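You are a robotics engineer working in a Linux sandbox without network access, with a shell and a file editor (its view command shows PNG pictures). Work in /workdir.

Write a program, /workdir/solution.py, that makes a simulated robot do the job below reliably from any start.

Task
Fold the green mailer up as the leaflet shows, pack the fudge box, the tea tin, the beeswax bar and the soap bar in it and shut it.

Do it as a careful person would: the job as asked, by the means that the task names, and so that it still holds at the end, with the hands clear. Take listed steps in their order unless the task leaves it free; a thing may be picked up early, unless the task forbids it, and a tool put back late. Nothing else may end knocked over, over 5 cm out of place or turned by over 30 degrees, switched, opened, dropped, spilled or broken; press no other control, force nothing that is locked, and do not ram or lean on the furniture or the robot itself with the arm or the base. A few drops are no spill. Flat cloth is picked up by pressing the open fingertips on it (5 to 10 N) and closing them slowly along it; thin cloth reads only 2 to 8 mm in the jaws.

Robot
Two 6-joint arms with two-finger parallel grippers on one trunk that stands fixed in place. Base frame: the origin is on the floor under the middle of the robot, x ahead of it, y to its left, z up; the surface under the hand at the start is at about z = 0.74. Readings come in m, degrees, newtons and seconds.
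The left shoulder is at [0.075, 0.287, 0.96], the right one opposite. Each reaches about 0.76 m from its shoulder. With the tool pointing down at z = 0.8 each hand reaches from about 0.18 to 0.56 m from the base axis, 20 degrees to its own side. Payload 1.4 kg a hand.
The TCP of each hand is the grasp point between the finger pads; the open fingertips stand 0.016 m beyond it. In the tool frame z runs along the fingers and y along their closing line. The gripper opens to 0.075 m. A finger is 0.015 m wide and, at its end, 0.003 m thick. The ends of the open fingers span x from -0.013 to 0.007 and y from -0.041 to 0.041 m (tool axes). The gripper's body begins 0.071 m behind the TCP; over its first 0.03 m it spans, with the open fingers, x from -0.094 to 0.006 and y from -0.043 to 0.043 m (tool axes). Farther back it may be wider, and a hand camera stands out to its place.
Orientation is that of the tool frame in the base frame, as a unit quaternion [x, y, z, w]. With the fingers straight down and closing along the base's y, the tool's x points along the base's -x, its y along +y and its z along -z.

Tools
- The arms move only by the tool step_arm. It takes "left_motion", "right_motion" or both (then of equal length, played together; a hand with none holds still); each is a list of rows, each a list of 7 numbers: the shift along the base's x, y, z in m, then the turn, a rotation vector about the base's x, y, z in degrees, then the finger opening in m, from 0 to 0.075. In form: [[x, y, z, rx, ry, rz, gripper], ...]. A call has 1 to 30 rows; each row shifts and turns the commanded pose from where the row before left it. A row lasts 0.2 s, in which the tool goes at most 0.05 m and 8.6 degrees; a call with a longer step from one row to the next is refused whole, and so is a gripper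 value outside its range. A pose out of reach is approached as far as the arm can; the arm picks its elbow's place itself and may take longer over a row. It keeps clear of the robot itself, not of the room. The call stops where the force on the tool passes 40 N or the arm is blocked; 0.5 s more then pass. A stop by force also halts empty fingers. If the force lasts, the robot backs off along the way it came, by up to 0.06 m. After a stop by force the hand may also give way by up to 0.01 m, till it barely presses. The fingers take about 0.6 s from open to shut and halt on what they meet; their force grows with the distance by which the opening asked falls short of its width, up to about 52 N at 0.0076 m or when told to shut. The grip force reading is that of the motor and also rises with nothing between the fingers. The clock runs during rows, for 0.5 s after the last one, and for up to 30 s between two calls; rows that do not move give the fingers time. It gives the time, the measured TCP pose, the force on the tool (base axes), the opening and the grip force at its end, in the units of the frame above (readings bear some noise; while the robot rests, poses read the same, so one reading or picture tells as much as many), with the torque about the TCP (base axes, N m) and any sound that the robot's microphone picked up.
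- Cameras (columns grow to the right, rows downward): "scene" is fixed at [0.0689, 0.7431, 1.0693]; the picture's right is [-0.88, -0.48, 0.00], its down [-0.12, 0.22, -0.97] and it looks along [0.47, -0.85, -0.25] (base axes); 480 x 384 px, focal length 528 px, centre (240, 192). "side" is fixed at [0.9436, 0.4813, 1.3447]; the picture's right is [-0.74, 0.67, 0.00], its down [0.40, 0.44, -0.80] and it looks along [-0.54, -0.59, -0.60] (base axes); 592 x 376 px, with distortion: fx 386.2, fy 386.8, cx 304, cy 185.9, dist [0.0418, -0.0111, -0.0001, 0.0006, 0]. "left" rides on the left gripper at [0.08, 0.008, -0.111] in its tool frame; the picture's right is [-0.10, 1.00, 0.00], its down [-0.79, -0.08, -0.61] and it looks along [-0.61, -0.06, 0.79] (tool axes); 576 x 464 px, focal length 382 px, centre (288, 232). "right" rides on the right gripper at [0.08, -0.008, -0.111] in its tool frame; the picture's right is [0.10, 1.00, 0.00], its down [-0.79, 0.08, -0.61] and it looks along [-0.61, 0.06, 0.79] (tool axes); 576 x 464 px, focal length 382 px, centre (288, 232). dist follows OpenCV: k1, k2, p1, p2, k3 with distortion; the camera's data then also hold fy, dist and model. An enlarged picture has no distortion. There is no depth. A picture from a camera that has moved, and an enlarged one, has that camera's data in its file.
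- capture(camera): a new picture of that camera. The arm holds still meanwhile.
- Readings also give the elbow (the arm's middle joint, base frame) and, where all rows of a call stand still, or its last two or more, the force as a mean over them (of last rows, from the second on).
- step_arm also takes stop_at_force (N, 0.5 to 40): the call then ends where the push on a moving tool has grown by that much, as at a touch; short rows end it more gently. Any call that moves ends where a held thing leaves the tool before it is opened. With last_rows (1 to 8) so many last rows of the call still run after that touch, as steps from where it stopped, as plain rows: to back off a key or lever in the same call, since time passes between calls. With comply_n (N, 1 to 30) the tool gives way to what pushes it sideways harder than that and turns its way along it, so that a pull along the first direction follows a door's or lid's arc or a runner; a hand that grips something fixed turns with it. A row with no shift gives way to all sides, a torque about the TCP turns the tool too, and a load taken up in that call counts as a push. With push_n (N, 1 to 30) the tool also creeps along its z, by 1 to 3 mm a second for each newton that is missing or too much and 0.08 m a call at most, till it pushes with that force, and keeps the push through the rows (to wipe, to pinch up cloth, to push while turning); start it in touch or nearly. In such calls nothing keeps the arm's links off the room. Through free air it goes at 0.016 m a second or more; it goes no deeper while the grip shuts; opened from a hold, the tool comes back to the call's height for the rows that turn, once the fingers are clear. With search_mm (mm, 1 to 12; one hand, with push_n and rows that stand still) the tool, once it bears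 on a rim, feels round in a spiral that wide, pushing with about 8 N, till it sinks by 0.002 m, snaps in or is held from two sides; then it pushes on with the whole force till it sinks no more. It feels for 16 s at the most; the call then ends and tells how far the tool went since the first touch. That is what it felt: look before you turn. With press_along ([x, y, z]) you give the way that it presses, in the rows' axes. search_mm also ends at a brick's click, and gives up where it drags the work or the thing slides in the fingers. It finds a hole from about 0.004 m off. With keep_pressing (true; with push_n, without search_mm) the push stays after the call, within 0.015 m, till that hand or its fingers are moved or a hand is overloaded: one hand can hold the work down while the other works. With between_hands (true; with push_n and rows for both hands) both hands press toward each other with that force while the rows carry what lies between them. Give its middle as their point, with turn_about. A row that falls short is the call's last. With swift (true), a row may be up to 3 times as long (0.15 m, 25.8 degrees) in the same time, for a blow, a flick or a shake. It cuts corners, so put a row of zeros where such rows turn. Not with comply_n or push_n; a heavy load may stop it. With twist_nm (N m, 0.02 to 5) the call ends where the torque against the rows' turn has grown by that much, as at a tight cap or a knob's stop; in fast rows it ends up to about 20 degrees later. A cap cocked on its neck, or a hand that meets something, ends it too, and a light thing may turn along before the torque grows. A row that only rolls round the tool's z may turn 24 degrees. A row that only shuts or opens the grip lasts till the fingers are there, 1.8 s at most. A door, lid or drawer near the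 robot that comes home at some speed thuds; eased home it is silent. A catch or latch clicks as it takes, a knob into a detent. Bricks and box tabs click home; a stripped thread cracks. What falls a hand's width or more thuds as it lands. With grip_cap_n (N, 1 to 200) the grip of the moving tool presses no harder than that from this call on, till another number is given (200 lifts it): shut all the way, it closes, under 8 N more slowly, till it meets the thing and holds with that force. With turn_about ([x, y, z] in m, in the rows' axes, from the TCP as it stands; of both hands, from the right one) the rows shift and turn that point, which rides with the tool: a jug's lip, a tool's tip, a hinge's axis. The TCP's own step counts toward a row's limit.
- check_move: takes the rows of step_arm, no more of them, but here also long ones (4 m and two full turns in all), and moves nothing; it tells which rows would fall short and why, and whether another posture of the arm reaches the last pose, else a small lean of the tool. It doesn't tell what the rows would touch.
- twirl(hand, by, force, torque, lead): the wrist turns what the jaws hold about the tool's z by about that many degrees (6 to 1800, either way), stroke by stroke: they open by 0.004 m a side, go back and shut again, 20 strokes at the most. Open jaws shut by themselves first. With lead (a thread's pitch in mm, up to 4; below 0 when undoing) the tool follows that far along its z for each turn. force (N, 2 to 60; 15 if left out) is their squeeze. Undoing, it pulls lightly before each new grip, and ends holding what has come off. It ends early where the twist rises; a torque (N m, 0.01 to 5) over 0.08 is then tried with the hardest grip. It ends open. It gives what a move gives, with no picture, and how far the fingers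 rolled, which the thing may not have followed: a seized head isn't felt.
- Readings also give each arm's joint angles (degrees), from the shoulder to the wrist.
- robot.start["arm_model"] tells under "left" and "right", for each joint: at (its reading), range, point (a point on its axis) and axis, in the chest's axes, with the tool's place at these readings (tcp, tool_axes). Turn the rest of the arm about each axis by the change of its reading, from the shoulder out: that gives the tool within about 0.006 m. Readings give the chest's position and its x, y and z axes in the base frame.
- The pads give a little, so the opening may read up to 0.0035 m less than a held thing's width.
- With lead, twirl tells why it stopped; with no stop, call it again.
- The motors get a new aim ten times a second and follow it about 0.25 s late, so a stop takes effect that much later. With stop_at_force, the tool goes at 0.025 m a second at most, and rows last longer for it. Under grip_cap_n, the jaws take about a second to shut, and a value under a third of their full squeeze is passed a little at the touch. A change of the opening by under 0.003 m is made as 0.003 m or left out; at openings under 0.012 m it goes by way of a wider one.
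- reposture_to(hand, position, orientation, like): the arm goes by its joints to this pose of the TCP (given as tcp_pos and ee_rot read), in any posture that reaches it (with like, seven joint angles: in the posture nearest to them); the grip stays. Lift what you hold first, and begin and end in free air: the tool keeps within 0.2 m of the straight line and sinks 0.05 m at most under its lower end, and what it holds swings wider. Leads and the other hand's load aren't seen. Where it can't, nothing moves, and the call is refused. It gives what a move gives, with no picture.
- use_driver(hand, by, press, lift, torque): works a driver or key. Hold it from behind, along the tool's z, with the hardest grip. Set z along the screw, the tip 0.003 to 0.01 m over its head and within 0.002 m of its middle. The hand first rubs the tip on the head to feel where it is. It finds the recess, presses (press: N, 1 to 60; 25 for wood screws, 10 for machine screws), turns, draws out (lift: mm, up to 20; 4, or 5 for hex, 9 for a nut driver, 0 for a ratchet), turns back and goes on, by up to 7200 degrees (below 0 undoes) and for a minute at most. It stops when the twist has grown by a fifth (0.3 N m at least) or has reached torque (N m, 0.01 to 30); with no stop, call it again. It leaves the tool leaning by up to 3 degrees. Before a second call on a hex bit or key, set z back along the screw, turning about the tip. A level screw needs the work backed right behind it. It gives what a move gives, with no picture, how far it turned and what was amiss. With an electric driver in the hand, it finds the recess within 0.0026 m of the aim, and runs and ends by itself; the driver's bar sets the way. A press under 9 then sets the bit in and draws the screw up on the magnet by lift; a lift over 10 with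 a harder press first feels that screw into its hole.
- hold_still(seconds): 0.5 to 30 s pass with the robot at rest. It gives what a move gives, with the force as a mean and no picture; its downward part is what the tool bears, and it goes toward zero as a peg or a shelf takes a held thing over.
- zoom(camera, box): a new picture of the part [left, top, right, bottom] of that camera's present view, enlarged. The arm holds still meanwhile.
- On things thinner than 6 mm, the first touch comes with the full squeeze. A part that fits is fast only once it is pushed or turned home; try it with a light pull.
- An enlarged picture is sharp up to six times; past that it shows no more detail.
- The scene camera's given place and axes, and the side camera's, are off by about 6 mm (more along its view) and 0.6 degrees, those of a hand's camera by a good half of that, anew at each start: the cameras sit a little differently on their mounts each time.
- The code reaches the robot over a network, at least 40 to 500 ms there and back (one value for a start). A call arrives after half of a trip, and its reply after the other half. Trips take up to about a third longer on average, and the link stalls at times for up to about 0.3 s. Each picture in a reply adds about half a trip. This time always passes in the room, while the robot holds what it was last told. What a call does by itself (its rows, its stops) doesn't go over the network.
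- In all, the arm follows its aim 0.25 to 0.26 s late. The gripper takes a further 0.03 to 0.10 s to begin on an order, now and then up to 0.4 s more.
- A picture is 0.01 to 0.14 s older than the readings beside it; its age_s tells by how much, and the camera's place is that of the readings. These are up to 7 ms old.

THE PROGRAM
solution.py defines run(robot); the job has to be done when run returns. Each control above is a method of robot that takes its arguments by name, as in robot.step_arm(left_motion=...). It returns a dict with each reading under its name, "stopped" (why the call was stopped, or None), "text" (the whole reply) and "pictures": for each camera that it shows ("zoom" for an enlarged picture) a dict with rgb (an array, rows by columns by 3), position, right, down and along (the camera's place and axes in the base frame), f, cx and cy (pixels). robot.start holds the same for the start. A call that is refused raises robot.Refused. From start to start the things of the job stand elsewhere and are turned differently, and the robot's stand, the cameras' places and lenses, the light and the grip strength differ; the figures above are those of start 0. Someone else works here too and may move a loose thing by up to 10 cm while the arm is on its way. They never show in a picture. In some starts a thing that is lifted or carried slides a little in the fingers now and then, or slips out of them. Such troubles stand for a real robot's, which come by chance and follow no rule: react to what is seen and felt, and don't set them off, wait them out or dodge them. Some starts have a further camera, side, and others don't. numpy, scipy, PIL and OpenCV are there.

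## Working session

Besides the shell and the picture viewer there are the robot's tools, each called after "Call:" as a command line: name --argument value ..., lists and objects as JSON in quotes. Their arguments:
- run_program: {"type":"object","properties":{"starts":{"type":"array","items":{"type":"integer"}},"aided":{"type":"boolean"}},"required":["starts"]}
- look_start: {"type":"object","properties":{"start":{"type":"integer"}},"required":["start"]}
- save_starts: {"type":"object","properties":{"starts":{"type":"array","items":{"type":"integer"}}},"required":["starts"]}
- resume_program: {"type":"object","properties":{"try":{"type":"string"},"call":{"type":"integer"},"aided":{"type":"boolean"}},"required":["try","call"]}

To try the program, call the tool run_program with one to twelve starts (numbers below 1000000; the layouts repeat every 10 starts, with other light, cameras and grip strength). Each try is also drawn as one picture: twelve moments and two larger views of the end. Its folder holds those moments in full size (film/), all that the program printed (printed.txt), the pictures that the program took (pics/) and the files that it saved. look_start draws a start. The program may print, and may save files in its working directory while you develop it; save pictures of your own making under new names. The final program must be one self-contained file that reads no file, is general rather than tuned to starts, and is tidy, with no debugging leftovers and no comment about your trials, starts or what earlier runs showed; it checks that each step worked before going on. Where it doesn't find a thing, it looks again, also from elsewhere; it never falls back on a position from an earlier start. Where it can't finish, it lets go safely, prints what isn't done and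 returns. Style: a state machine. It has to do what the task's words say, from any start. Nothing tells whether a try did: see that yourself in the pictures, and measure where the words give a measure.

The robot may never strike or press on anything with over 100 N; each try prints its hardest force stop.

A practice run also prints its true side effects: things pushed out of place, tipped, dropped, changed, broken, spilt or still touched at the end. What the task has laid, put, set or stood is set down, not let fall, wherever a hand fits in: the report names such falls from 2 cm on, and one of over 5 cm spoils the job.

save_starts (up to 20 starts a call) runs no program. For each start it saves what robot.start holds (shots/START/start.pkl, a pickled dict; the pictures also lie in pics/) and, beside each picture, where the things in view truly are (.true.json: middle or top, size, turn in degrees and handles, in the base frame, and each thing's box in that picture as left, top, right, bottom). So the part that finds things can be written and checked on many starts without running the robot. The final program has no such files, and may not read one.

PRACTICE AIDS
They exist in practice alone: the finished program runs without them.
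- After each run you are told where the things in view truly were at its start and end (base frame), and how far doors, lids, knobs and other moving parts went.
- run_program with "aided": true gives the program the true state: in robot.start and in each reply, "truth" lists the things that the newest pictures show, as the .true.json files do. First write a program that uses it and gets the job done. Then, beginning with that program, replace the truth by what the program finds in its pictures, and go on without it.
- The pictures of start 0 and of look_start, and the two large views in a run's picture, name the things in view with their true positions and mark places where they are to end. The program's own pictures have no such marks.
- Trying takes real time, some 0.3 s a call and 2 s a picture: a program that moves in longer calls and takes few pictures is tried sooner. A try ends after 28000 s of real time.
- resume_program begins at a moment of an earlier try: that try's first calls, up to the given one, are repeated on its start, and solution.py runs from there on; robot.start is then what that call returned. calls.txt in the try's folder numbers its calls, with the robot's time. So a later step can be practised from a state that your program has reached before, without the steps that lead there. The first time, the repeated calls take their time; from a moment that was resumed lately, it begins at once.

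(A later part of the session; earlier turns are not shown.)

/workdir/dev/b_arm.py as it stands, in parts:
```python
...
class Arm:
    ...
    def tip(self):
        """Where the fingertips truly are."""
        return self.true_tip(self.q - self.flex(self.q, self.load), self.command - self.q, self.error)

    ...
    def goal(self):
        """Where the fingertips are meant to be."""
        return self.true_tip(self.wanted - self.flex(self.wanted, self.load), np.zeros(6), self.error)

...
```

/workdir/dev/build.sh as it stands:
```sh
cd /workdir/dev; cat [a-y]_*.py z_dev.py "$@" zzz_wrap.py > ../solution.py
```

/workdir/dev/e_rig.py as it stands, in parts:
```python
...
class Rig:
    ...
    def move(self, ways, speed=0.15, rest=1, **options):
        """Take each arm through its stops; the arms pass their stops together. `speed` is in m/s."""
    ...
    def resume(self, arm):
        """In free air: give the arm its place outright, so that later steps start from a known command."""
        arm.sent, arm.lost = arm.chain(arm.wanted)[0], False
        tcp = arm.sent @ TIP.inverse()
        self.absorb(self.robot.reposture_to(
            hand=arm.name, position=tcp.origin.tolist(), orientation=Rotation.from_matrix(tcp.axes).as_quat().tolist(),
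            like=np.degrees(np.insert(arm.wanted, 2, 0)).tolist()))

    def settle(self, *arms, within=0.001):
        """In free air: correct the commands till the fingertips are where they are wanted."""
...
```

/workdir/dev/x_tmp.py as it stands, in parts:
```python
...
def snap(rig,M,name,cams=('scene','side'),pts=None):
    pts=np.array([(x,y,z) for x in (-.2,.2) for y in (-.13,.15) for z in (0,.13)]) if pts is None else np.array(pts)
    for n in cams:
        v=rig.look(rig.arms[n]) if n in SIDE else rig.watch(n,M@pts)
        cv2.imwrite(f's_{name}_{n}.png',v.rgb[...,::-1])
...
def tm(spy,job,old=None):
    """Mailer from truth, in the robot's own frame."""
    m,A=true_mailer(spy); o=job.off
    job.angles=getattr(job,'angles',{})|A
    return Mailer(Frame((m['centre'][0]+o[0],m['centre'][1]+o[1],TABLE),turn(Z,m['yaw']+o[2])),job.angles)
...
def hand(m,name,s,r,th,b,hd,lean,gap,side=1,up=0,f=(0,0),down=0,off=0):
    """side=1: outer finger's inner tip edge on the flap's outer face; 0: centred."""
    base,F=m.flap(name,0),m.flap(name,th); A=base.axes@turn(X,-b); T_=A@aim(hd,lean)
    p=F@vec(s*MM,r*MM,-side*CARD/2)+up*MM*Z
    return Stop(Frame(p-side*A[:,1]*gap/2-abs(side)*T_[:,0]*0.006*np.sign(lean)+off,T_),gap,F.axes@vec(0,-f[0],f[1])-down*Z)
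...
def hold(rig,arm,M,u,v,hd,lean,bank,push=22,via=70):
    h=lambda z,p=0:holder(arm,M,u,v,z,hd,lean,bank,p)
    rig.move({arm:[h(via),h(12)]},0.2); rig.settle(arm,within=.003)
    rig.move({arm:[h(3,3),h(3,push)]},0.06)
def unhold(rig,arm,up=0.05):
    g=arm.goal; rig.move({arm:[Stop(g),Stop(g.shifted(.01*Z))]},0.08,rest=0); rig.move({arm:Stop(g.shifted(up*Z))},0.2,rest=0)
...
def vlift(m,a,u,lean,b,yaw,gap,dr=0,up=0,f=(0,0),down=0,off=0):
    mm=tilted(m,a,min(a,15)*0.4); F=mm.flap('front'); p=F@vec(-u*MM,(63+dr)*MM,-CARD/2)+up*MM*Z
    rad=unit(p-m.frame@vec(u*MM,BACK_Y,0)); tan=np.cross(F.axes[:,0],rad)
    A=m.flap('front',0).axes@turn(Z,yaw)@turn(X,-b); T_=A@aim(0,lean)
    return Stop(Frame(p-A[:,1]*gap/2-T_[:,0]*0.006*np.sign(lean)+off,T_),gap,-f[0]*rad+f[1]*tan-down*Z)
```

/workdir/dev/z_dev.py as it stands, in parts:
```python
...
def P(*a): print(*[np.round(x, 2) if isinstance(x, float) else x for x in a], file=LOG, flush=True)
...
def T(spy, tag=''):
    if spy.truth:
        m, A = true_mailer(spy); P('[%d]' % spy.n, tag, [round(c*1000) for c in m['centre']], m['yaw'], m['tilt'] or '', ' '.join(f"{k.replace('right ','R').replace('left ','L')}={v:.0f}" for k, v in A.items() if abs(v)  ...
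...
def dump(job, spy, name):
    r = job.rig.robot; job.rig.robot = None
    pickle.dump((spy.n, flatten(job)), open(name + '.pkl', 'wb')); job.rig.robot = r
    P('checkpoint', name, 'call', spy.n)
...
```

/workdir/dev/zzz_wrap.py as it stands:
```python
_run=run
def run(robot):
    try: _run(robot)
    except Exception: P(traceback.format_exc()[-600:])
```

```bash
cd /workdir/dev; cat e_rig.py f_calib.py g_place.py
```

```text
# ---------------------------------------------------------------- the robot

class Trouble(Exception):
    """A step did not work."""


class Stop:
    """A point on a hand's way: the fingertips' frame, their opening, and the force they should exert."""

    def __init__(self, frame, grip=None, force=(0, 0, 0), torque=(0, 0, 0)):
        self.frame, self.grip, self.load = frame, grip, np.r_[force, torque].astype(float)


class Rig:
    """Moves the arms by their true fingertip frames, and takes pictures with corrected cameras."""

    def __init__(self, robot):
        self.robot = robot
        self.arms = {name: Arm(name, robot.start) for name in SIDE}
        self.left, self.right = self.arms.values()
        self.fixed = {name: {k: v for k, v in picture.items() if k != "rgb"} | {"size": picture["rgb"].shape[1::-1]}
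                      for name, picture in robot.start["pictures"].items() if name not in SIDE}
        self.corrections = {name: np.zeros(6) for name in self.fixed}
        self.sounds = []

    def absorb(self, reply):
        self.reply = reply
        for arm in self.arms.values():
            arm.read(reply)

    def row(self, arm):
        """The rows that take the arm's command to what is wanted now."""
        jacobian = arm.jacobian(arm.wanted)[1]
        command = arm.wanted + arm.trim + arm.drag * arm.sense + jacobian.T @ arm.load / STIFFNESS
        arm.command = np.clip(command, arm.range[:, 0] + 0.005, arm.range[:, 1] - 0.005)
        frame = arm.chain(arm.command)[0]
        step = (frame @ TIP.inverse()).minus(arm.sent @ TIP.inverse())
        arm.sent = frame
        return np.r_[step[:3], np.degrees(step[3:]), arm.grip]

    def send(self, rows, **options):
        """Play rows (for each hand a list of equal length), splitting steps that are too long."""
        played = {name: [] for name in rows}
        for steps in zip(*rows.values()):
            parts = int(max(max(np.linalg.norm(s[:3]) / 0.048, np.linalg.norm(s[3:6]) / 8.4) for s in steps)) + 1
            for name, step in zip(rows, steps):
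                played[name] += [[*map(float, step[:6] / parts), float(step[6])]] * parts
        for i in range(0, len(next(iter(played.values()))), 30):
            reply = self.robot.step_arm(**{name + "_motion": r[i:i + 30] for name, r in played.items()}, **options)
            self.absorb(reply)
            if reply["stopped"] or "out of reach" in reply["text"]:
                for name in rows:
                    self.arms[name].lose_track()
                raise Trouble(f"the arm stopped short: {reply['stopped'] or 'out of reach'}")

    def move(self, ways, speed=0.15, rest=1, **options):
        """Take each arm through its stops; the arms pass their stops together. `speed` is in m/s."""
        ways = {arm: way if isinstance(way, list) else [way] for arm, way in ways.items()}
        plans = {arm: [] for arm in ways}
        lasts = {arm: Stop(arm.goal, arm.grip, *arm.load.reshape(2, 3)) for arm in ways}
        for stops in zip(*ways.values()):
            count = 1
            for last, stop in zip(lasts.values(), stops):
                step = stop.frame.minus(last.frame)
                length = max(np.linalg.norm(step[:3]), 0.2 * np.linalg.norm(step[3:]), 0.003 * np.linalg.norm(stop.load - last.load))
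                count = max(count, int(np.ceil(length / (0.2 * speed) - 0.05)))
            for arm, stop in zip(ways, stops):
                last, plan = lasts[arm], plans[arm]
                grip = last.grip if stop.grip is None else stop.grip
                for share in np.arange(1, count + 1) / count:
                    load = last.load + share * (stop.load - last.load)
                    q, miss = arm.angles_for(last.frame.blend(stop.frame, share), plan[-1][0] if plan else None, load)
                    if miss > 0.004 and share == 1:
                        raise Trouble(f"the {arm.name} hand cannot reach {stop.frame.origin.round(3)}")
                    plan.append((q, grip, load))
                lasts[arm] = Stop(stop.frame, grip, *stop.load.reshape(2, 3))
        rows = {}
        for arm, plan in plans.items():
            rows[arm.name] = []
            for q, arm.grip, arm.load in plan + plan[-1:] * rest:
                arm.sense = np.clip(arm.sense + (q - arm.wanted) / 0.004, -1, 1)
                arm.wanted = q
                rows[arm.name].append(self.row(arm))
        self.send(rows, **options)

    def resume(self, arm):
        """In free air: give the arm its place outright, so that later steps start from a known command."""
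        arm.sent, arm.lost = arm.chain(arm.wanted)[0], False
        tcp = arm.sent @ TIP.inverse()
        self.absorb(self.robot.reposture_to(
            hand=arm.name, position=tcp.origin.tolist(), orientation=Rotation.from_matrix(tcp.axes).as_quat().tolist(),
            like=np.degrees(np.insert(arm.wanted, 2, 0)).tolist()))

    def settle(self, *arms, within=0.001):
        """In free air: correct the commands till the fingertips are where they are wanted."""
        for _ in range(4):
            rows = {}
            for arm in arms:
                miss = arm.tip.minus(arm.goal)
                if np.linalg.norm(miss[:3]) > within or np.linalg.norm(miss[3:]) > 15 * within:
                    arm.learn()
                    rows[arm.name] = [self.row(arm), self.row(arm)]
            if not rows:
                return
            self.send(rows)

    def grip(self, arm, opening, **options):
        arm.grip = opening
        self.send({arm.name: [self.row(arm)] * 1}, **options)

    def look(self, arm):
        """A view from the arm's own camera; it notes the joints, for learning the arm's errors."""
        picture = self.robot.capture(camera=arm.name)["pictures"][arm.name]
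        arm.q = arm.solve(camera_frame(picture) @ arm.mount.inverse(), arm.q)[0]
        view = View(picture, arm.tip @ arm.true_mount(arm.error), (0.0015, np.radians(0.3)))
        view.q, view.lag, view.gap = arm.q.copy(), arm.command - arm.q, arm.gap
        view.hide(arm.tip @ finger_hulls(arm.gap), 16)
        return view

    def watch(self, name, points=None):
        """A view from a fixed camera, enlarged to hold `points`."""
        camera = self.fixed[name]
        frame = camera_frame(camera).nudged(self.corrections[name])
        box = np.r_[0, 0, camera["size"]]
        if points is not None:
            local = frame.inverse() @ points
            pixels = local[:, :2] / np.maximum(local[:, 2:], 0.05) * camera["f"] + [camera["cx"], camera["cy"]]
            low, high = np.maximum(pixels.min(0) - 8, 0), np.minimum(pixels.max(0) + 8, camera["size"])
            if (high - low > 20).all():
                box = np.r_[low, high]
        picture = self.robot.zoom(camera=name, box=[int(b) for b in box])["pictures"]["zoom"]
        return View(picture, frame, (0.001, np.radians(0.1)))


# ---------------------------------------------------------------- learning the arms' errors

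class Survey:
    """Views of the flat blank, from which the errors of the arms and the fixed cameras are found."""
    SCATTER = np.r_[[0.0004] * 3, [0.0015] * 3]
    FIXED_SPREAD = np.r_[[0.007] * 3, np.radians([0.6] * 3)]

    def __init__(self, rig):
        self.rig, self.places, self.sights = rig, [], []
        self.tips = {name: [] for name in SIDE}

    def begin(self, mailer):
        """The blank lies in a new place from here on."""
        self.places.append(mailer.frame)

    def add(self, name, view, scales=COARSE):
        """Find a view's camera from the blank in it; tells whether that worked."""
        if name in SIDE:
            arm = self.rig.arms[name]
            tips = find_fingertips(view, view.project(arm.tip @ fingertip_marks(view.gap)))
            if tips is not None:
                self.tips[name].append((view.gap, (tips - view.centre) / view.f))
        view.spread = np.repeat([0.02, 0.06], 3)
        _, (share,), information = fit([view], Mailer(self.places[-1]), scales=scales)
        if share < (0.5 if name in SIDE else 0.25):
            return False
        covariance = np.linalg.inv(information[-6:, -6:] + np.eye(6)) + np.diag(self.SCATTER ** 2)
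        root = np.linalg.cholesky(np.linalg.inv(covariance)).T
        posture = (view.q, view.lag, self.rig.arms[name].gravity(view.q)) if name in SIDE else None
        self.sights.append((name, len(self.places) - 1, self.places[-1].inverse() @ view.frame, root, posture))
        return True

    def count(self, name):
        return sum(sight[0] == name for sight in self.sights)

    def misses(self, name, error, places):
        """How far one camera's sights are from what the error terms predict, in spreads."""
        arm, rows = self.rig.arms.get(name), []
        if arm:
            mount = arm.true_mount(error)
            rows.append(error / ERROR_SPREAD)
            if self.tips[name]:
                gap, seen = (np.median(values, 0) for values in zip(*self.tips[name]))
                local = mount.inverse() @ fingertip_marks(gap)
                rows.append((local[:, :2] / local[:, 2:] - seen).ravel() / 0.0015)
        else:
            frame = camera_frame(self.rig.fixed[name]).nudged(error)
            rows.append(error / self.FIXED_SPREAD)
        for camera, place, relative, root, posture in self.sights:
            if camera == name:
                if arm:
                    frame = arm.true_tip(posture[0], posture[1], error, posture[2]) @ mount
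                miss = root @ frame.minus(places[place] @ relative)
                rows.append(miss / (1 + miss @ miss / 40) ** 0.25)
        return np.concatenate(rows)

    def solve(self):
        """Find all errors and the blank's places together; returns the blank's last place."""
        rig = self.rig
        for _ in range(4):
            errors = {name: arm.error for name, arm in rig.arms.items()} | rig.corrections
            shared = 3 * len(self.places)
            size = shared + sum(map(len, errors.values()))
            normal, pull, at = np.diag([1 / 0.1 ** 2] * shared + [0.0] * (size - shared)), np.zeros(size), shared
            spans = {}
            for name, error in errors.items():
                def misses(step, name=name, error=error):
                    return self.misses(name, error + step[shared:], self.moved(step[:shared]))
                now = misses(np.zeros(shared + len(error)))
                slopes = np.array([misses(step) - now for step in np.eye(shared + len(error)) * 1e-6]) / 1e-6
                spans[name] = np.r_[at:at + len(error)]
                columns, at = np.r_[:shared, spans[name]], at + len(error)
                normal[np.ix_(columns, columns)] += slopes @ slopes.T
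                pull[columns] -= slopes @ now
            step = np.linalg.solve(normal, pull)
            self.places = self.moved(step[:shared])
            for name, error in errors.items():
                error += step[spans[name]]
            if np.abs(step).max() < 3e-4:
                break
        return Mailer(self.places[-1])

    def moved(self, steps):
        return [place.nudged(vec(x, y, 0, 0, 0, a)) for place, (x, y, a) in zip(self.places, steps.reshape(-1, 3))]


# ---------------------------------------------------------------- shoving the blank into place
# Points of the table's plane are complex numbers here, and so are turns.

CENTROID, GYRATION = 0.0666j, 0.18
# Places on the blank's right half where a finger can push (mm), and the way each edge faces (degrees).
PUSH_SPOTS = [(35, -129.5, -90), (85, -129.5, -90), (135, -125, -87), (166.5, -98, 0), (210, -62.5, -87), (238.5, 0, 0),
              (210, 62.5, 87), (166.5, 98, 0), (143, 174, -29), (150.3, 210, 0), (130, 241.2, 70.5), (92, 283, 0),
              (15, 315.8, 90), (55, 315.8, 90)]


def flat(point):
    return point[..., 0] + 1j * point[..., 1]


def upright(point, height):
    return vec(point.real, point.imag, height)


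class Shover:
    """Plans pushes on the flat blank's edges. Each push turns the blank about a fixed centre."""

    def __init__(self, rig):
        self.rig = rig
        rows = []
        for x, y, facing in PUSH_SPOTS + [(-x, y, 180 - facing) for x, y, facing in PUSH_SPOTS]:
            spot, inward = (x + 1j * y) * MM, -np.exp(1j * np.radians(facing))
            for slant in (-12, 0, 12):
                force = inward * np.exp(1j * np.radians(slant))
                rate = ((spot - CENTROID).conjugate() * force).imag / GYRATION ** 2 + 1e-6
                pivot = CENTROID + 1j * force / rate
                for length in (0.014, 0.02, 0.03, 0.045, 0.07, 0.1, 0.14):
                    rows.append((spot, inward, pivot, np.sign(rate) * length / abs(spot - pivot)))
        self.spot, self.inward, self.pivot, angle = np.array(rows).T
        self.angle = angle.real
        self.hull = flat(cv2.convexHull(np.float32(PATTERN.edge))[:, 0])

    def after(self, place, facing, share, pushes=slice(None)):
        """Where the blank lies, and how it is turned, after a share of the pushes."""
        spin = np.exp(1j * self.angle[pushes] * share)
        return place + facing * self.pivot[pushes] * (1 - spin), facing * spin

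    def plan(self, frame, target, obstacles):
        """The first of the few pushes that bring the blank nearest to the target."""
        place, facing = np.array([flat(frame.origin)]), np.array([flat(frame.axes[:, 0])])
        extent = (place + facing * self.hull).real
        near, far = min(extent.min() - 0.003, 0.16), max(extent.max() + 0.003, target.origin[0] + 0.335)
        shoulders = np.array([flat(arm.points[0]) for arm in self.rig.arms.values()])
        first, best = None, (np.inf, None)
        for depth in range(5):
            allowed = np.abs(self.angle) < 0.7
            for share in (0, 0.5, 1):
                places, facings = self.after(place[:, None], facing[:, None], share)
                finger = places + facings * self.spot
                reach = np.abs(finger[..., None] - shoulders).min(-1)
                extent = (places[..., None] + facings[..., None] * self.hull).real
                allowed = allowed & (finger.real > target.origin[0] - 0.04) & (reach < 0.53) & (extent.min(-1) > near)
                allowed &= (extent.max(-1) < far) & (places.real > min(target.origin[0] - 0.02, frame.origin[0] - 0.003))
            cost = (np.abs(places - flat(target.origin)) + 0.25 * np.abs(np.angle(facings / flat(target.axes[:, 0]))))
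            for obstacle in obstacles:
                local = (obstacle - places) / facings
                cost += 0.1 * np.clip(1 - PATTERN.distance(np.stack([local.real, local.imag], -1)) / 0.06, 0, 1)
            cost = np.where(allowed, cost, np.inf).ravel()
            order = np.argsort(cost)[:min(3000, allowed.sum())]
            cells = np.c_[places.real.ravel()[order] / 0.012, places.imag.ravel()[order] / 0.012, np.angle(facings.ravel()[order]) / 0.08]
            order = order[np.sort(np.unique(cells.round(), axis=0, return_index=True)[1])[:60]]
            if not len(order):
                break
            first = order if first is None else first[order // len(self.angle)]
            place, facing = places.ravel()[order], facings.ravel()[order]
            best = min(best, (cost[order[0]] + 0.008 * depth, first[0]))
        if best[1] is None:
            raise Trouble("no edge of the blank can be reached")
        return best[1]

    def shove(self, frame, push):
        """Carry out a push; returns the arm and where the blank should now lie."""
        rig, poses = self.rig, [self.after(flat(frame.origin), flat(frame.axes[:, 0]), share, push) for share in np.linspace(0, 1, 5)]
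        place, facing = poses[2]
        middle = upright(place + facing * self.spot[push], TABLE)
        arm = min(rig.arms.values(), key=lambda arm: np.linalg.norm(arm.points[0] - middle))
        along = 1j * self.inward[push]
        along *= np.sign((facing * along / flat(middle - arm.points[0])).real)

        def finger(pose, back, height):
            point = upright(pose[0] + pose[1] * (self.spot[push] - back * self.inward[push]), TABLE + height)
            return arm.outreach(Frame(point, aim(np.angle(pose[1] * along, deg=True))))

        rig.move({arm: [Stop(finger(poses[0], 0.014, 0.08), SHUT), Stop(finger(poses[0], 0.014, 0.012))]}, 0.2)
        rig.settle(arm, within=0.002)
        rig.move({arm: [Stop(finger(poses[0], 0.014, 0), force=-2 * Z)]
                  + [Stop(finger(pose, -0.001, 0), force=-2 * Z) for pose in poses]
                  + [Stop(finger(poses[-1], -0.001, 0), force=-2 * Z), Stop(finger(poses[-1], 0.012, 0.01))]}, 0.06, rest=0)
        rig.move({arm: Stop(finger(poses[-1], 0.012, 0.08))}, 0.2, rest=0)
        return arm, Frame(upright(poses[-1][0], TABLE), turn(Z, np.angle(poses[-1][1], deg=True)))
```

```bash
cd /workdir/dev; cat x_tmp.py z_dev.py zz_check.py; cat e4.py; cat e6.py; cat /tmp/c1.py
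```

```text
class Job: pass
def park(arm): return Stop(Frame((0.3,arm.side*0.36,0.975),aim(0,5)),OPEN)
def snap(rig,M,name,cams=('scene','side'),pts=None):
    pts=np.array([(x,y,z) for x in (-.2,.2) for y in (-.13,.15) for z in (0,.13)]) if pts is None else np.array(pts)
    for n in cams:
        v=rig.look(rig.arms[n]) if n in SIDE else rig.watch(n,M@pts)
        cv2.imwrite(f's_{name}_{n}.png',v.rgb[...,::-1])
def at(M,x,y,z,hd,lean=0,bank=0,grip=None,f=(0,0,0)):
    return Stop(M@Frame((x*MM,y*MM,z*MM),aim(90+hd,lean,bank)),grip,M.axes@vec(*f))
def one(stop,side,gap):
    """Use the finger on tool-y side `side` as the reference point."""
    return Stop(stop.frame@Frame((0,-side*gap/2,0)),gap,stop.load[:3])
def fin(arm,M,side,gap): return ((M.inverse()@arm.tip)@vec(0,side*gap/2,0))*1000
def truthM(spy,off=(-0.0047,0.0034,-0.2)):
    m,A=true_mailer(spy); return Frame((m['centre'][0]+off[0],m['centre'][1]+off[1],TABLE),turn(Z,m['yaw']+off[2]))
def survey_frames(arm,mailer):
    s=arm.side; out=[]
    for hd,lean,bank,h,dx,dy in [(-45,-10,0,.18,0,0),(-90,0,15,.12,-.04,.08),(-125,10,-15,.08,0,-.04),(-70,25,-10,.1,.05,0),(-10,15,20,.08,-.04,-.06),(30,0,-15,.1,.02,.08),(0,-15,0,.07,-.05,.1),(-60,0,-25,.07,.06,.1)]:
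        A=aim(s*hd,lean,s*bank); d=A@vec(-0.36,0,0.93); c=vec(*(mailer.frame.origin[:2]+[dx,s*dy]),TABLE)
        off=A@arm.mount.origin; eye=c+d*(h+off[2])/d[2]; f=Frame(eye-off,A)
        for k in range(12):
            if arm.slack(f)>3 and f.origin[0]<0.56: out.append(f); break
            f=f.shifted(0.015*unit((vec(0.3,s*0.15,0)-f.origin)*[1,1,0]))
    return out
def tm(spy,job,old=None):
    """Mailer from truth, in the robot's own frame."""
    m,A=true_mailer(spy); o=job.off
    job.angles=getattr(job,'angles',{})|A
    return Mailer(Frame((m['centre'][0]+o[0],m['centre'][1]+o[1],TABLE),turn(Z,m['yaw']+o[2])),job.angles)
def resume(path,robot):
    job,spy=load(path,robot)
    if not hasattr(job,'off'):
        m,A=true_mailer(spy); f=job.mailer.frame; job.off=(f.origin[0]-m['centre'][0],f.origin[1]-m['centre'][1],f.yaw-m['yaw'])
    rig=job.rig
    for a in rig.arms.values():
        if not hasattr(a,'load'): a.load=np.zeros(6)
    def go(ways,v=0.06,tag='',**k):
        rig.move(ways,v,**k); m=tm(spy,job)
        T(spy,str(tag)+' '+' ; '.join(state(a,m.frame)+f" F {-m.frame.axes.T@spy.last[a.name+'_ft_force']} P {m.frame.axes.T@a.push}" for a in ways)); return m
    return job,spy,rig,rig.left,rig.right,go
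def lifter(m,name,s,r,th,b,hd,lean,gap,back=0,up=0,f=(0,0),down=0,off=0):
    base,F=m.flap(name,0),m.flap(name,th); A=base.axes@turn(X,-b); p=F@vec(s*MM,(r+back)*MM,-CARD/2)+up*MM*Z
    T_=A@aim(hd,lean); corner=T_[:,0]*0.006*np.sign(lean)
    return Stop(Frame(p-A[:,1]*gap/2-corner+off,T_),gap,F.axes@vec(0,-f[0],f[1])-down*Z)
def pinch(m,name,s,r,th,hd,lean,grip=None,f=(0,0,0)):
    return Stop(m.flap(name,th)@Frame((s*MM,r*MM,0),turn(X,-90)@aim(hd,lean)),grip,f)
def probe(spy,arm,frames):
    rows=[]; last=arm.sent
    for f in frames:
        st=(f@TIP.inverse()).minus(last@TIP.inverse()); last=f; rows.append([*map(float,st[:3]),*map(float,np.degrees(st[3:])),arm.grip])
    return spy.robot.check_move(**{arm.name+'_motion':rows})
def hand(m,name,s,r,th,b,hd,lean,gap,side=1,up=0,f=(0,0),down=0,off=0):
    """side=1: outer finger's inner tip edge on the flap's outer face; 0: centred."""
    base,F=m.flap(name,0),m.flap(name,th); A=base.axes@turn(X,-b); T_=A@aim(hd,lean)
    p=F@vec(s*MM,r*MM,-side*CARD/2)+up*MM*Z
    return Stop(Frame(p-side*A[:,1]*gap/2-abs(side)*T_[:,0]*0.006*np.sign(lean)+off,T_),gap,F.axes@vec(0,-f[0],f[1])-down*Z)
def holder(arm,M,u,v,z,hd,lean,bank,push=0):
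    A=aim(90+hd,lean,bank)
    return Stop(M@Frame(vec(u,v,z)*MM-A[:,0]*0.006*np.sign(lean),A),0,-push*Z)
def hold(rig,arm,M,u,v,hd,lean,bank,push=22,via=70):
    h=lambda z,p=0:holder(arm,M,u,v,z,hd,lean,bank,p)
    rig.move({arm:[h(via),h(12)]},0.2); rig.settle(arm,within=.003)
    rig.move({arm:[h(3,3),h(3,push)]},0.06)
def unhold(rig,arm,up=0.05):
    g=arm.goal; rig.move({arm:[Stop(g),Stop(g.shifted(.01*Z))]},0.08,rest=0); rig.move({arm:Stop(g.shifted(up*Z))},0.2,rest=0)
def fr_lift(rig,go,arm,m,name,s,r,hd,lean,Fr,angles,Ft,b=20,gap=.05,via=70,v=.06):
    off=np.zeros(3); m=m.bent({name:0})
    lf=lambda th,dr=0,**k:hand(m,name,s,r+dr,th,b,hd,lean,gap,off=off,**k)
    rig.move({arm:[lf(0,7,up=via),lf(0,7,up=20),lf(0,7,up=8)]},0.15); rig.settle(arm,within=.002)
    rig.move({arm:[lf(0,7,down=2)]},0.03); off=(arm.tip.origin-arm.goal.origin)*Z
    rig.move({arm:[lf(0,-4,down=2),lf(0,-4,f=(3,0),down=3)]},0.04); off=off+arm.tip.origin-lf(0).frame.origin; P('off',off*1000)
    go({arm:[lf(0,f=(Fr,0),down=4)]},0.04)
    for part in angles: mm=go({arm:[lf(a,f=(Fr,Ft*min(1,a/12))) for a in part]},v)
    a=part[-1]
    return go({arm:[lf(a,f=(0,0)),lf(a,10)]},v)
def tipzoom(rig,arm,name,w=40):
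    c=arm.true_mount(arm.error).inverse()@np.array([(0,s*arm.gap/2,0) for s in (1,-1)])
    low=np.argmin((arm.tip@np.array([(0,s*arm.gap/2,0) for s in (1,-1)]))[:,2])
    x,y=c[low,:2]/c[low,2]*382+[288,232]
    r=rig.robot.zoom(camera=arm.name,box=[int(x-w),int(y-w*.8),int(x+w),int(y+w*.8)])['pictures']['zoom']
    cv2.imwrite(f'z_{name}.png',r['rgb'][...,::-1])
def tilted(m,a,front=0):
    """The floor raised about the back crease, with the back wall flat."""
    return Mailer(m.frame@swing(vec(0,BACK_Y,CARD/2),X,-a),m.angles|{'back':a,'front':front})
def vlift(m,a,u,lean,b,yaw,gap,dr=0,up=0,f=(0,0),down=0,off=0):
    mm=tilted(m,a,min(a,15)*0.4); F=mm.flap('front'); p=F@vec(-u*MM,(63+dr)*MM,-CARD/2)+up*MM*Z
    rad=unit(p-m.frame@vec(u*MM,BACK_Y,0)); tan=np.cross(F.axes[:,0],rad)
    A=m.flap('front',0).axes@turn(Z,yaw)@turn(X,-b); T_=A@aim(0,lean)
    return Stop(Frame(p-A[:,1]*gap/2-T_[:,0]*0.006*np.sign(lean)+off,T_),gap,-f[0]*rad+f[1]*tan-down*Z)


# ---------------------------------------------------------------- development aids
import pickle, os, time, traceback
np.set_printoptions(precision=1, suppress=True, linewidth=200)
LOG = open('log.txt', 'w')
def P(*a): print(*[np.round(x, 2) if isinstance(x, float) else x for x in a], file=LOG, flush=True)
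class Spy:
    def __init__(s, robot, n=0): s.robot, s.n, s.start, s.Refused, s.truth, s.last = robot, n, robot.start, robot.Refused, robot.start.get('truth'), robot.start
    def __getattr__(s, name):
        def call(**k):
            r = getattr(s.robot, name)(**k); s.n += 1; s.last = r
            if 'truth' in r: s.truth = r['truth']
            extra = [l for l in r['text'].split('\n') if not l.startswith(('left_', 'right_', 'time_s', 'chest', 'truth')) and 'joints allow' not in l]
            if extra and name not in ('zoom', 'capture'): P('   [%d]' % s.n, ' | '.join(extra)[:400])
            return r
        return call
def true_mailer(spy):
    T = {t['name']: t for t in spy.truth}; m = T['green mailer']
    A = {}
    for n, t in T.items():
        if 'now' in t: A[n[13:].replace('lid wing', 'wing').replace('wall top', 'top').replace(' wall', '').replace(' flap', '')] = t['now']
    return m, A
def T(spy, tag=''):
    if spy.truth:
        m, A = true_mailer(spy); P('[%d]' % spy.n, tag, [round(c*1000) for c in m['centre']], m['yaw'], m['tilt'] or '', ' '.join(f"{k.replace('right ','R').replace('left ','L')}={v:.0f}" for k, v in A.items() if abs(v) > 1.5))
def overlay(view, mailer, name):
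    im = view.rgb.copy(); im[view.hidden > 0] = im[view.hidden > 0] * 0.8 + 30
    for x, y in view.project(mailer.visible_edges(view.frame.origin)[0]):
        if abs(x) < 2000 and abs(y) < 2000: cv2.circle(im, (int(x), int(y)), 0, (255, 0, 255), -1)
    cv2.imwrite(name + '.png', im[..., ::-1])
def dump(job, spy, name):
    r = job.rig.robot; job.rig.robot = None
    pickle.dump((spy.n, flatten(job)), open(name + '.pkl', 'wb')); job.rig.robot = r
    P('checkpoint', name, 'call', spy.n)
import io
class _Pk(pickle.Pickler):
    def persistent_id(s, o):
        if isinstance(o, type) and globals().get(o.__name__) is o and o.__module__ == Frame.__module__: return o.__name__
    def reducer_override(s, o):
        if type(o).__module__ == Frame.__module__ and globals().get(type(o).__name__) is type(o): return object.__new__, (type(o),), o.__dict__
        return NotImplemented
class _Un(pickle.Unpickler):
    def persistent_load(s, n): return globals()[n]
def flatten(o): b = io.BytesIO(); _Pk(b).dump(o); return b.getvalue()
def load(path, robot=None):
    import glob
    n, b = pickle.load(open(glob.glob('/workdir/runs/' + path + '.pkl')[0], 'rb')); job = _Un(io.BytesIO(b)).load()
    if robot is None: return job
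    spy = job.rig.robot = Spy(robot, n); return job, spy
def state(arm, M=None):
    t, g = arm.tip, arm.goal
    if M is not None: t, g = M.inverse() @ t, M.inverse() @ g
    return f'{arm.name[0]} at {t.origin * 1000} miss {t.minus(g)[:3] * 1000} r{np.degrees(np.linalg.norm(t.minus(g)[3:])):.0f} g{arm.gap * 1000:.1f}'
exec(open('/workdir/dev/lib.py').read()); exec(open('/workdir/dev/x_tmp.py').read())
class Rb: pass
_r=Rb(); _r.start=pickle.load(open('/workdir/shots/0/start.pkl','rb')); rig=Rig(_r); L,R=rig.left,rig.right
def _box(lo,hi,d=.005):
    g=np.stack(np.meshgrid(*[np.linspace(a,b,max(2,int((b-a)/d)+1)) for a,b in zip(lo,hi)]),-1).reshape(-1,3)
    return g[(np.isclose(g,lo)|np.isclose(g,hi)).any(1)]
def _cyl(x,r,z0,z1): return np.array([(x+r*np.cos(a),r*np.sin(a),z) for a in np.linspace(0,6.28,28) for z in np.arange(z0,z1,.006)])
_parts={'rail':_box((-.096,-.05,-.106),(.008,.05,-.074)),'motor':_cyl(-.044,.028,-.16,-.106),'wrist':_cyl(-.044,.038,-.29,-.16),
 'stalk':_box((-.016,-.004,-.131),(.075,.004,-.123)),'cam':_box((.072,-.024,-.149),(.108,.024,-.113))}
_zs=np.r_[0:.02:.002,.02:.09:.004]
def fing(gap):
    back=np.interp(_zs,[0,.018,.046,.066,.088],[-.006,-.022,-.05,-.094,-.094]); th=np.interp(_zs,[0,.018,.046,.066,.088],[.0025,.006,.012,.022,.022])
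    return np.array([(x,s*(gap/2+y),-z) for z,b,t in zip(_zs,back,th) for x in np.linspace(b,.006,int((.006-b)/.004)+2) for y in (0,t) for s in (1,-1)])
_g=np.stack(np.meshgrid(np.arange(-.25,.25,.002),np.arange(-.14,.32,.002)),-1).reshape(-1,2); _o=PATTERN.panel_at(_g)
_trees=[cKDTree(np.c_[_g[_o==k],np.full((_o==k).sum(),CARD/2)]) for k in range(len(PATTERN.names))]
def cloud(stop,gap=None,skip=0.0):
    gap=stop.grip if stop.grip is not None else gap or 0; f=fing(gap); f=f[f[:,2]<=-skip]
    return {k:stop.frame@v for k,v in ({'finger':f}|_parts).items()}
def limbs(arm,stop):
    reach=stop.frame.origin-arm.points[0]
    q,_=arm.angles_for(stop.frame,np.radians([-arm.side*azimuth(reach),40,80,50,90,0])); pts=arm.chain(q)[1]
    return np.vstack([np.linspace(pts[1],pts[2],25),np.linspace(pts[2],pts[3],25)]),q
def check(arm,stop,m,other=None,skip=0.0,lim=15,tag='',quiet=False):
    c=cloud(stop,skip=skip); near=[]
    for k,F in enumerate(m.panels()):
        best=min((_trees[k].query(F.inverse()@v,distance_upper_bound=.05)[0].min()*1000-1.5,n) for n,v in c.items())
        if best[0]<lim: near.append((round(best[0]),PATTERN.names[k],best[1]))
    allp=np.vstack(list(c.values())); body=np.hypot(np.maximum(allp[:,0]-.162,0),np.maximum(allp[:,2]-.85,0)).min()*1000
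    table=min(v[:,2].min() for n,v in c.items() if n!='finger')*1000-740; lm,q=limbs(arm,stop); sl=arm.slack(stop.frame); od=99
    if other is not None:
        oa=L if arm is R else R; oc=np.vstack(list(cloud(other).values())); ol=limbs(oa,other)[0]; t=cKDTree(oc)
        od=min(t.query(allp)[0].min(),t.query(lm)[0].min()-.035,cKDTree(ol).query(allp)[0].min()-.035,cKDTree(ol).query(lm)[0].min()-.07)*1000
    if not quiet: print(f'{str(tag):10s} slack {sl:5.0f} body {body:4.0f} table {table:4.0f} other {od:4.0f} ',sorted(near))
    return sl,body,table,od,sorted(near)
M0=Frame((.39,0,TABLE),turn(Z,-90))
def cmd(arm,stop):
    q=limbs(arm,stop)[1]; return Stop(arm.chain(q+arm.jacobian(q)[1].T@stop.load/STIFFNESS)[0],stop.grip)
def run(robot):
    spy=Spy(robot); job=Job(); rig=job.rig=Rig(spy)
    rig.move({a:park(a) for a in rig.arms.values()},0.2)
    for a in rig.arms.values(): rig.resume(a)
    pts=lambda m:m.frame@np.c_[PATTERN.edge,0*PATTERN.owner]
    def find():
        vs=[rig.watch('scene')]
        m,score=search_blank(vs); m,sh,_=fit(vs,m,(.02,.02,1e-6,1e-6,1e-6,.2),scales=COARSE); T(spy,f'seen {m.frame.origin*1000} {m.frame.yaw:.1f} {score:.2f} {sh[0]:.2f}'); return m
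    sv=job.survey=Survey(rig)
    def survey(m,part):
        sv.begin(m)
        for n in rig.fixed: sv.add(n,rig.watch(n,pts(m)))
        m=sv.solve()
        for arm in rig.arms.values():
            for f in survey_frames(arm,m)[part]:
                rig.move({arm:Stop(f)},0.2,rest=2); rig.settle(arm,within=0.002)
                v=rig.look(arm); f0=v.frame; ok=sv.add(arm.name,v); e=(v.frame@arm.true_mount(arm.error).inverse()).minus(f0@arm.true_mount(arm.error).inverse())
                P('    ',ok,'pred err',e[:3]*1000,np.degrees(e[3:])); m=sv.solve()
            rig.move({arm:park(arm)},0.2)
        P(m.frame.origin*1000,m.frame.yaw); T(spy); return m
    m=survey(find(),slice(0,4))
    sh=Shover(rig); tg=Frame((0.39,-0.0,TABLE),turn(Z,-90))
    for k in range(8):
        e=m.frame.minus(tg)
        if np.linalg.norm(e[:2])<0.015 and abs(e[5])<0.06: break
        p=sh.plan(m.frame,tg,[0.4+0.282j,0.587+0.245j,0.293-0.324j]); arm,f=sh.shove(m.frame,p); P('pred',sh.spot[p],f.origin*1000,f.yaw)
        rig.move({arm:park(arm)},0.2); m=find()
    job.mailer=survey(m,slice(4,8))
    dump(job,spy,'cal')
def run(robot):
    job,spy,rig,L,R,go=resume('020*/cal',robot); m=tm(spy,job); M=m.frame
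    h=lambda z,p=0,lat=0:Stop(holder(L,M,-30,20,z,-90,35,-28).frame,0,-p*Z-lat*X)
    hold(rig,L,M,-30,20,-90,35,-28,28)
    first=True
    for hd,lean,b,gap,Fr in ((0,0,0,.05,10),(0,0,8,.05,10),(0,20,0,.05,10),(0,20,8,.05,10),(0,0,-8,.05,10),(0,0,8,0,10),(0,20,8,0,10),(0,20,20,0,10),(0,20,-8,0,10),(0,0,14,.05,10)):
        off=np.zeros(3); m=tm(spy,job).bent({'front':0})
        lf=lambda th,dr=0,**k:hand(m,'front',-45,63+dr+(3.5 if gap==0 else 0),th,b,hd,lean,gap,off=off,**k)
        rig.move({R:([lf(0,7,up=70)] if first else [])+[lf(0,7,up=20),lf(0,7,up=8)]},0.15,rest=3); first=False; rig.settle(R,within=.002)
        rig.move({R:[lf(0,7,down=3)]},0.03); off=(R.tip.origin-R.goal.origin)*Z
        rig.move({R:[lf(0,-4,down=4),lf(0,-4,f=(3,0),down=5)]},0.04); off=off+R.tip.origin-lf(0).frame.origin; P(hd,lean,b,gap,Fr,'off',off*1000)
        rig.move({R:[lf(0,f=(Fr,0),down=5)],L:h(3,28,5)},0.04)
        for th in (5,9,13):
            a=go({R:[lf(th,f=(Fr,th/14*4.5))]},.04).angles['front']
            if a<1.5: break
        if a>1.5: rig.move({R:[lf(0,f=(Fr,0),down=1),lf(0,7)],L:[h(3,28,5),h(3,28)]},0.06)
        else: rig.move({R:Stop(R.tip.shifted(.005*Z)),L:h(3,28)})
exec(open('/workdir/dev/zz_check.py').read())
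M=M0; m=Mailer(M)
for hu,hv,hd,hl,hb in ((-20,100,-90,35,5),(-20,105,-90,35,0),(-30,105,-90,35,0),(-30,105,-90,35,-8)):
  H=holder(L,M,hu,hv,3,hd,hl,hb,25); check(L,H,tilted(m,36,6),skip=.02,tag='hold')
  for u,lean,b in ((30,0,10),(30,20,10),(45,20,10),(30,20,20),(45,15,25)):
    out=[]
    for a in (0,20,35):
      st=vlift(m,a,u,lean,b,0,.05,f=(7,2)); out.append(round(check(R,cmd(R,st),m,cmd(L,H),quiet=True)[3]))
    print('   ',u,lean,b,out,end='')
  print()
for u,lean in ((35,30),(50,30),(60,25)):
    mm=m.bent({'front':118,'back':88}); check(R,hand(mm,'front',-u,24,118,-28,0,lean,.003,side=0),mm,None,skip=.06,tag=f'front {u} {lean}')
    mm=m.bent({'front':55,'back':88}); check(R,hand(mm,'front',-u,24,55,35,0,lean,.05,side=0),mm,None,skip=.06,tag=f'front {u} {lean}')
def wingpush(m,bk,roll,w,lean,u,v,gap=.05,lid=0,wing=0):
    mm=m.bent({'back':bk,'lid':lid,'right wing':wing}); p=mm.panel('right wing')@vec(u*MM,v*MM,0)
    A=m.bent({'back':roll,'lid':0}).flap('right wing',0).axes@turn(X,w-90)
    return mm,Stop(Frame(p-A[:,1]*gap/2,A@aim(180,lean)),gap)
H=holder(L,M,-15,0,3,-90,10,35,30)
for bk,roll,w,lean,u,v,lid,wing in ((15,15,45,20,130,175,0,0),(30,30,35,15,112,160,8,35),(50,55,28,5,112,155,8,28),(70,75,25,-8,112,152,8,25),(90,90,20,-20,112,152,8,20),(105,90,15,-25,112,152,8,15),(118,90,15,-25,112,152,8,15),(118,95,10,-28,112,152,8,15)):
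    mm,st=wingpush(m.bent({'front':36}),bk,roll,w,lean,u,v,.06,lid,wing); check(R,st,mm,H,skip=.04,tag=f'{bk}'); 
check(L,H,mm,skip=.03)
```

View /workdir/start0/pics/000_side.png

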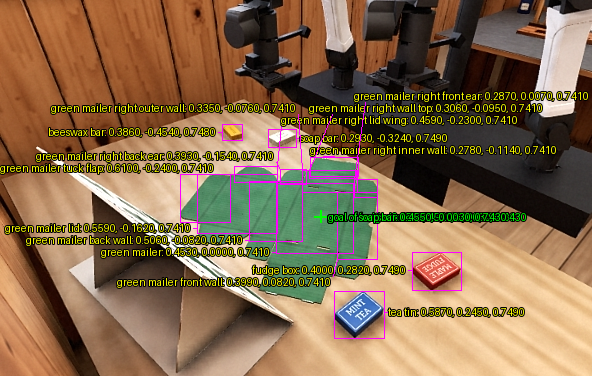

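```bash
cd /workdir; ls; ls runs | tail -40; ls *.png /tmp/*.png 2>/dev/null | head -50; cat log; cat dev/e7.py; cat dev/e5.py; nproc
```

```text
dev
log
mont.py
pics
runs
shots
solution.py
start0
002_start5
003_start5
004_start0
005_start4
006_start4
007_start4
008_start4
009_start4
010_start4
011_start0
012_start0
013_start0
014_start0
015_start0
016_start0
017_start0
018_start0
019_start0
020_start0
021_start0
022_start0
023_start0
024_start0
025_start0
026_start0
027_start0
028_start0
029_start0
030_start0
/tmp/a.png
/tmp/all_left.png
/tmp/all_right.png
/tmp/all_scene.png
/tmp/all_side.png
/tmp/b.png
/tmp/lay.png
/tmp/leaf.png
/tmp/m.png
#!/bin/sh
d=$(ls -d /workdir/runs/* | tail -1); echo $d; cat $d/log.txt
def run(robot):
    spy=Spy(robot); rig=Rig(spy); L,R=rig.left,rig.right
    rig.move({L:Stop(Frame((0.3,0.5,0.95),aim(0))),R:Stop(Frame((0.35,-0.1,0.9),aim(0)),.04)},0.25)
    first=True
    for y in (-0.04,-0.2):
      for hd,lean,bank in ((90,0,0),(90,15,-14),(90,15,-35),(90,15,-55),(0,0,0),(0,30,0)):
        out=[]
        for z in (0.745,0.79):
            lo,hi=0.1,0.42
            for k in range(6):
                x=(lo+hi)/2; r=probe(spy,R,[Frame((0.4,y,z),aim(hd,lean,bank)),Frame((x,y,z),aim(hd,lean,bank))])
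                if first: P(r); first=False
                t=r['text']
                if 'row 2' in t: lo=x; why=t
                else: hi=x
            out.append(f"z{z} x>{hi:.3f} {'body' if 'body' in why else why[-150:]}")
        P(y,hd,lean,bank,out)
    f=Frame((0.35,-0.15,0.85),aim(20,10)); q=R.solve(f,R.q)[0]; t=f@TIP.inverse()
    r=spy.reposture_to(hand='right',position=list(t.origin),orientation=list(Rotation.from_matrix(t.axes).as_quat()),like=list(np.degrees(np.insert(q,2,0))))
    rig.absorb(r); P(r['time_s'],np.degrees(R.q-q),R.reading.minus(f)*1000)
    R.sent=f; R.wanted=q; R.command=q
    for d in (0.03*X,-0.03*X,0.03*Z,-0.03*Z):
        rig.move({R:Stop(R.goal.shifted(d))},0.1,rest=2); P(np.degrees(R.q-R.command),state(R))
def run(robot):
    job,spy=load('011*/cal',robot); rig=job.rig; L,R=rig.left,rig.right
    def pos(): m=true_mailer(spy)[0]; return vec(*m['centre'][:2],m['yaw']/1000)*1000
    c=vec(0.35,0.03,TABLE+CARD); N=6
    rig.move({L:[Stop(Frame(c+0.08*Z,aim(-40)))]},0.2)
    for lean,bank,g in ((-12,0,.075),(-4,0,.075),(0,0,.075),(4,0,.075),(12,0,.075),(30,0,.075),(0,0,0),(0,15,0),(0,40,0)):
        f=Frame(c+0.006*abs(np.sin(np.radians(lean)))*Z,aim(-40,lean,bank))
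        rig.move({L:[Stop(f.shifted(0.012*Z),g)]},0.15); rig.settle(L,within=0.002)
        rig.move({L:Stop(f,force=-N*Z)},0.05); out=''
        for d in (polar(-40),polar(50),-polar(-40),-polar(50)):
            p0,t0=pos(),L.tip.origin; f=f.shifted(0.03*d)
            rig.move({L:Stop(f,force=-N*Z+d*3)},0.06); out+=f" | tip {(L.tip.origin-t0)@d*1000:.0f} blank {(pos()-p0)[:2]@d[:2]:.0f} lag {(f.origin-L.tip.origin)@d*1000:.0f}"
        P(lean,bank,g,out)
        rig.move({L:Stop(L.tip.shifted(0.012*Z))},0.1)
2
```

View /tmp/leaf.png

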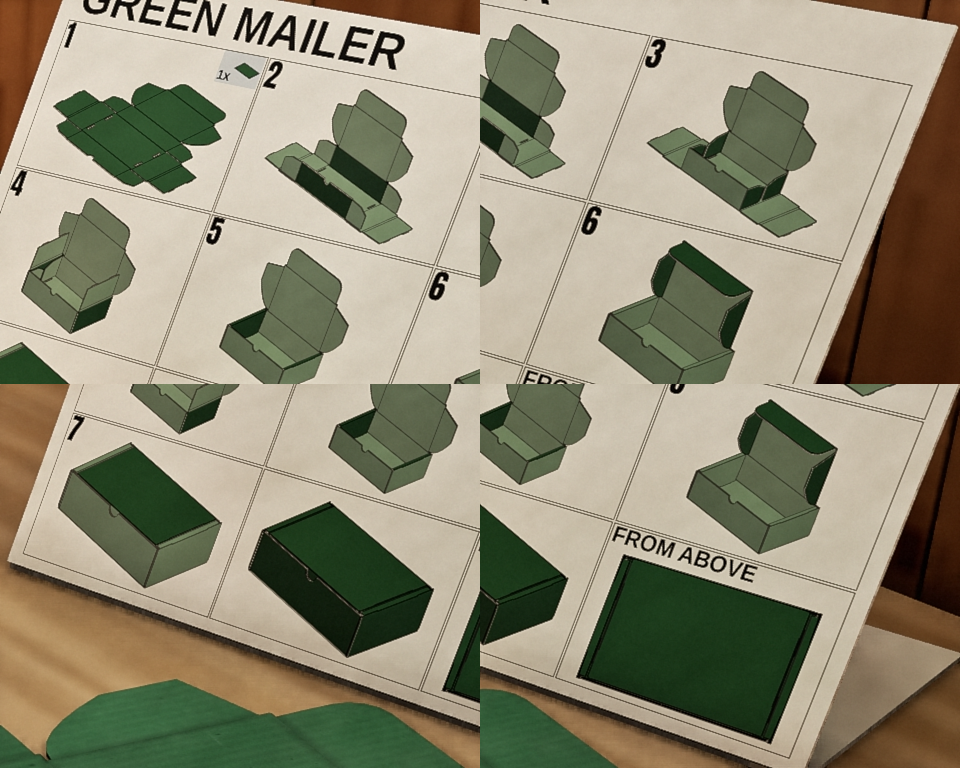

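```bash
cd /workdir/dev; cat > e6.py <<'EOF'
def run(robot):
    job,spy,rig,L,R,go=resume('020*/cal',robot); m=tm(spy,job); M=m.frame
    hold(rig,L,M,-25,105,-90,35,0,25)
    off=np.zeros(3)
    lf=lambda a,dr=0,**k:vlift(m,a,35,0,10,0,.05,dr,off=off,**k)
    rig.move({R:[lf(0,7,up=70),lf(0,7,up=20),lf(0,7,up=8)]},0.15,rest=3); rig.settle(R,within=.002)
    go({R:[lf(0,7,down=3)]},0.03); off=(R.tip.origin-R.goal.origin)*Z
    go({R:[lf(0,-4,down=3),lf(0,-4,f=(3,0),down=4)]},0.04); off=off+R.tip.origin-lf(0).frame.origin; P('off',off*1000)
    go({R:[lf(0,f=(7,0),down=4)]},0.04)
    for part in ((2,4,6),(10,14,18),(22,26),(30,35)):
        go({R:[lf(a,f=(7,2.5*min(1,a/6))) for a in part]},.06,tag=part[-1])
    snap(rig,M,'a')
    go({R:[lf(a,f=(5,1)) for a in (30,25,20)]+[lf(18,f=(0,0)),lf(18,12)]},.08)
    snap(rig,M,'b')
    dump(job,spy,'v')
    pin=lambda r,g=.05,**k:hand(m,'front',-35,r,55,35,0,20,g,side=0,**k)
    go({R:[pin(95)]},.15); rig.settle(R,within=.002)
    go({R:[pin(60),pin(24)]},.08)
    snap(rig,M,'c')
    go({R:[pin(24,0.025)]},.08)
    go({R:[pin(24,0)]},.08,rest=3)
    snap(rig,M,'d')
    unhold(rig,L); T(spy)
    go({R:[pin(24,0.04)]},.08,rest=3)
    go({R:[pin(90,0.04)]},.1)
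    snap(rig,M,'e')
EOF
sh build.sh e6.py
```

```text
(no output)
```

Call:
resume_program --try "020_start0" --call 107 --aided true

```text
start 0: the program ran to its end; ended at 240 s after 13 calls; force stops 0; side effects: gift mailer front is still touched; gift mailer back is still touched; picture: runs/031_start0/film.png
truly, at the start (base frame, m): green mailer middle [0.453, 0.0, 0.741], turned -147.0 degrees; fudge box middle [0.4, 0.282, 0.749], turned -10.0 degrees; green mailer inside top [0.455, -0.003, 0.743], turned -147.0 degrees; tea tin middle [0.587, 0.245, 0.749], turned 179.0 degrees; beeswax bar middle [0.386, -0.454, 0.748], turned -100.0 degrees; soap bar middle [0.293, -0.324, 0.749], turned 179.0 degrees; green mailer right back ear middle [0.393, -0.154, 0.741], turned to 0.0 degrees (shut 90.0, open 0.0); green mailer right lid wing middle [0.459, -0.23, 0.741], turned to 0.0 degrees (shut 90.0, open 0.0); green mailer right inner wall middle [0.278, -0.114, 0.741], turned to 0.0 degrees (shut 90.0, open 0.0); green mailer right wall top middle [0.306, -0.095, 0.741], turned to 0.0 degrees (shut 90.0, open 0.0); green mailer right front ear middle [0.287, 0.007, 0.741], turned to -0.0 degrees (shut 90.0, open 0.0); green mailer right outer wall middle [0.335, -0.076, 0.741], turned to 0.0 degrees (shut 90.0, open 0.0); green mailer front wall middle [0.399, 0.082, 0.741], turned to 0.0 degrees (shut 90.0, open 0.0); green mailer back wall middle [0.506, -0.082, 0.741], turned to -0.0 degrees (shut 90.0, open 0.0); green mailer lid middle [0.559, -0.162, 0.741], turned to 0.0 degrees (shut 90.0, open 0.0); green mailer tuck flap middle [0.61, -0.24, 0.741], turned to -0.0 degrees (shut 90.0, open 0.0)
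truly, at the end (base frame, m): green mailer middle [0.386, -0.028, 0.76], turned -91.0 degrees; fudge box middle [0.4, 0.282, 0.749], turned -10.0 degrees; green mailer inside top [0.39, -0.028, 0.761], turned -91.0 degrees; tea tin middle [0.587, 0.245, 0.749], turned 179.0 degrees; beeswax bar middle [0.386, -0.454, 0.748], turned -100.0 degrees; soap bar middle [0.289, -0.339, 0.749], turned 159.0 degrees; green mailer back wall middle [0.482, -0.03, 0.742], turned to 16.1 degrees (shut 90.0, open 0.0); green mailer front wall middle [0.293, -0.027, 0.791], turned to 6.0 degrees (shut 90.0, open 0.0); green mailer lid middle [0.578, -0.031, 0.741], turned to 0.2 degrees (shut 90.0, open 0.0); green mailer left back ear middle [0.482, 0.105, 0.742], turned to 0.0 degrees (shut 90.0, open 0.0); green mailer right front ear middle [0.292, -0.162, 0.79], turned to 0.0 degrees (shut 90.0, open 0.0); green mailer left lid wing middle [0.581, 0.089, 0.742], turned to 0.1 degrees (shut 90.0, open 0.0); green mailer left outer wall middle [0.388, 0.112, 0.761], turned to 1.3 degrees (shut 90.0, open 0.0); green mailer right outer wall middle [0.384, -0.168, 0.761], turned to 1.1 degrees (shut 90.0, open 0.0); green mailer right back ear middle [0.478, -0.165, 0.742], turned to 1.3 degrees (shut 90.0, open 0.0); green mailer left front ear middle [0.296, 0.108, 0.791], turned to 0.1 degrees (shut 90.0, open 0.0)
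truly, parts that move: green mailer right back ear turns from 90 (shut) to 0 (open) degrees: 0 at the start, 0 to 1.4 on the way, 1.3 at the end; green mailer right lid wing turns from 90 (shut) to 0 (open) degrees: 0 at the start, 0 to 0.1 on the way, 0 at the end; green mailer right inner wall turns from 90 (shut) to 0 (open) degrees: 0 at the start, 0 to 0 on the way, 0 at the end; green mailer right wall top turns from 90 (shut) to 0 (open) degrees: 0 at the start, 0 to 0 on the way, 0 at the end; green mailer right front ear turns from 90 (shut) to 0 (open) degrees: -0 at the start, -0 to -0 on the way, 0 at the end; green mailer right outer wall turns from 90 (shut) to 0 (open) degrees: 0 at the start, 0 to 1.1 on the way, 1.1 at the end; green mailer front wall turns from 90 (shut) to 0 (open) degrees: 0 at the start, 0 to 6 on the way, 6 at the end; green mailer back wall turns from 90 (shut) to 0 (open) degrees: -0 at the start, -0 to 16.1 on the way, 16.1 at the end
```

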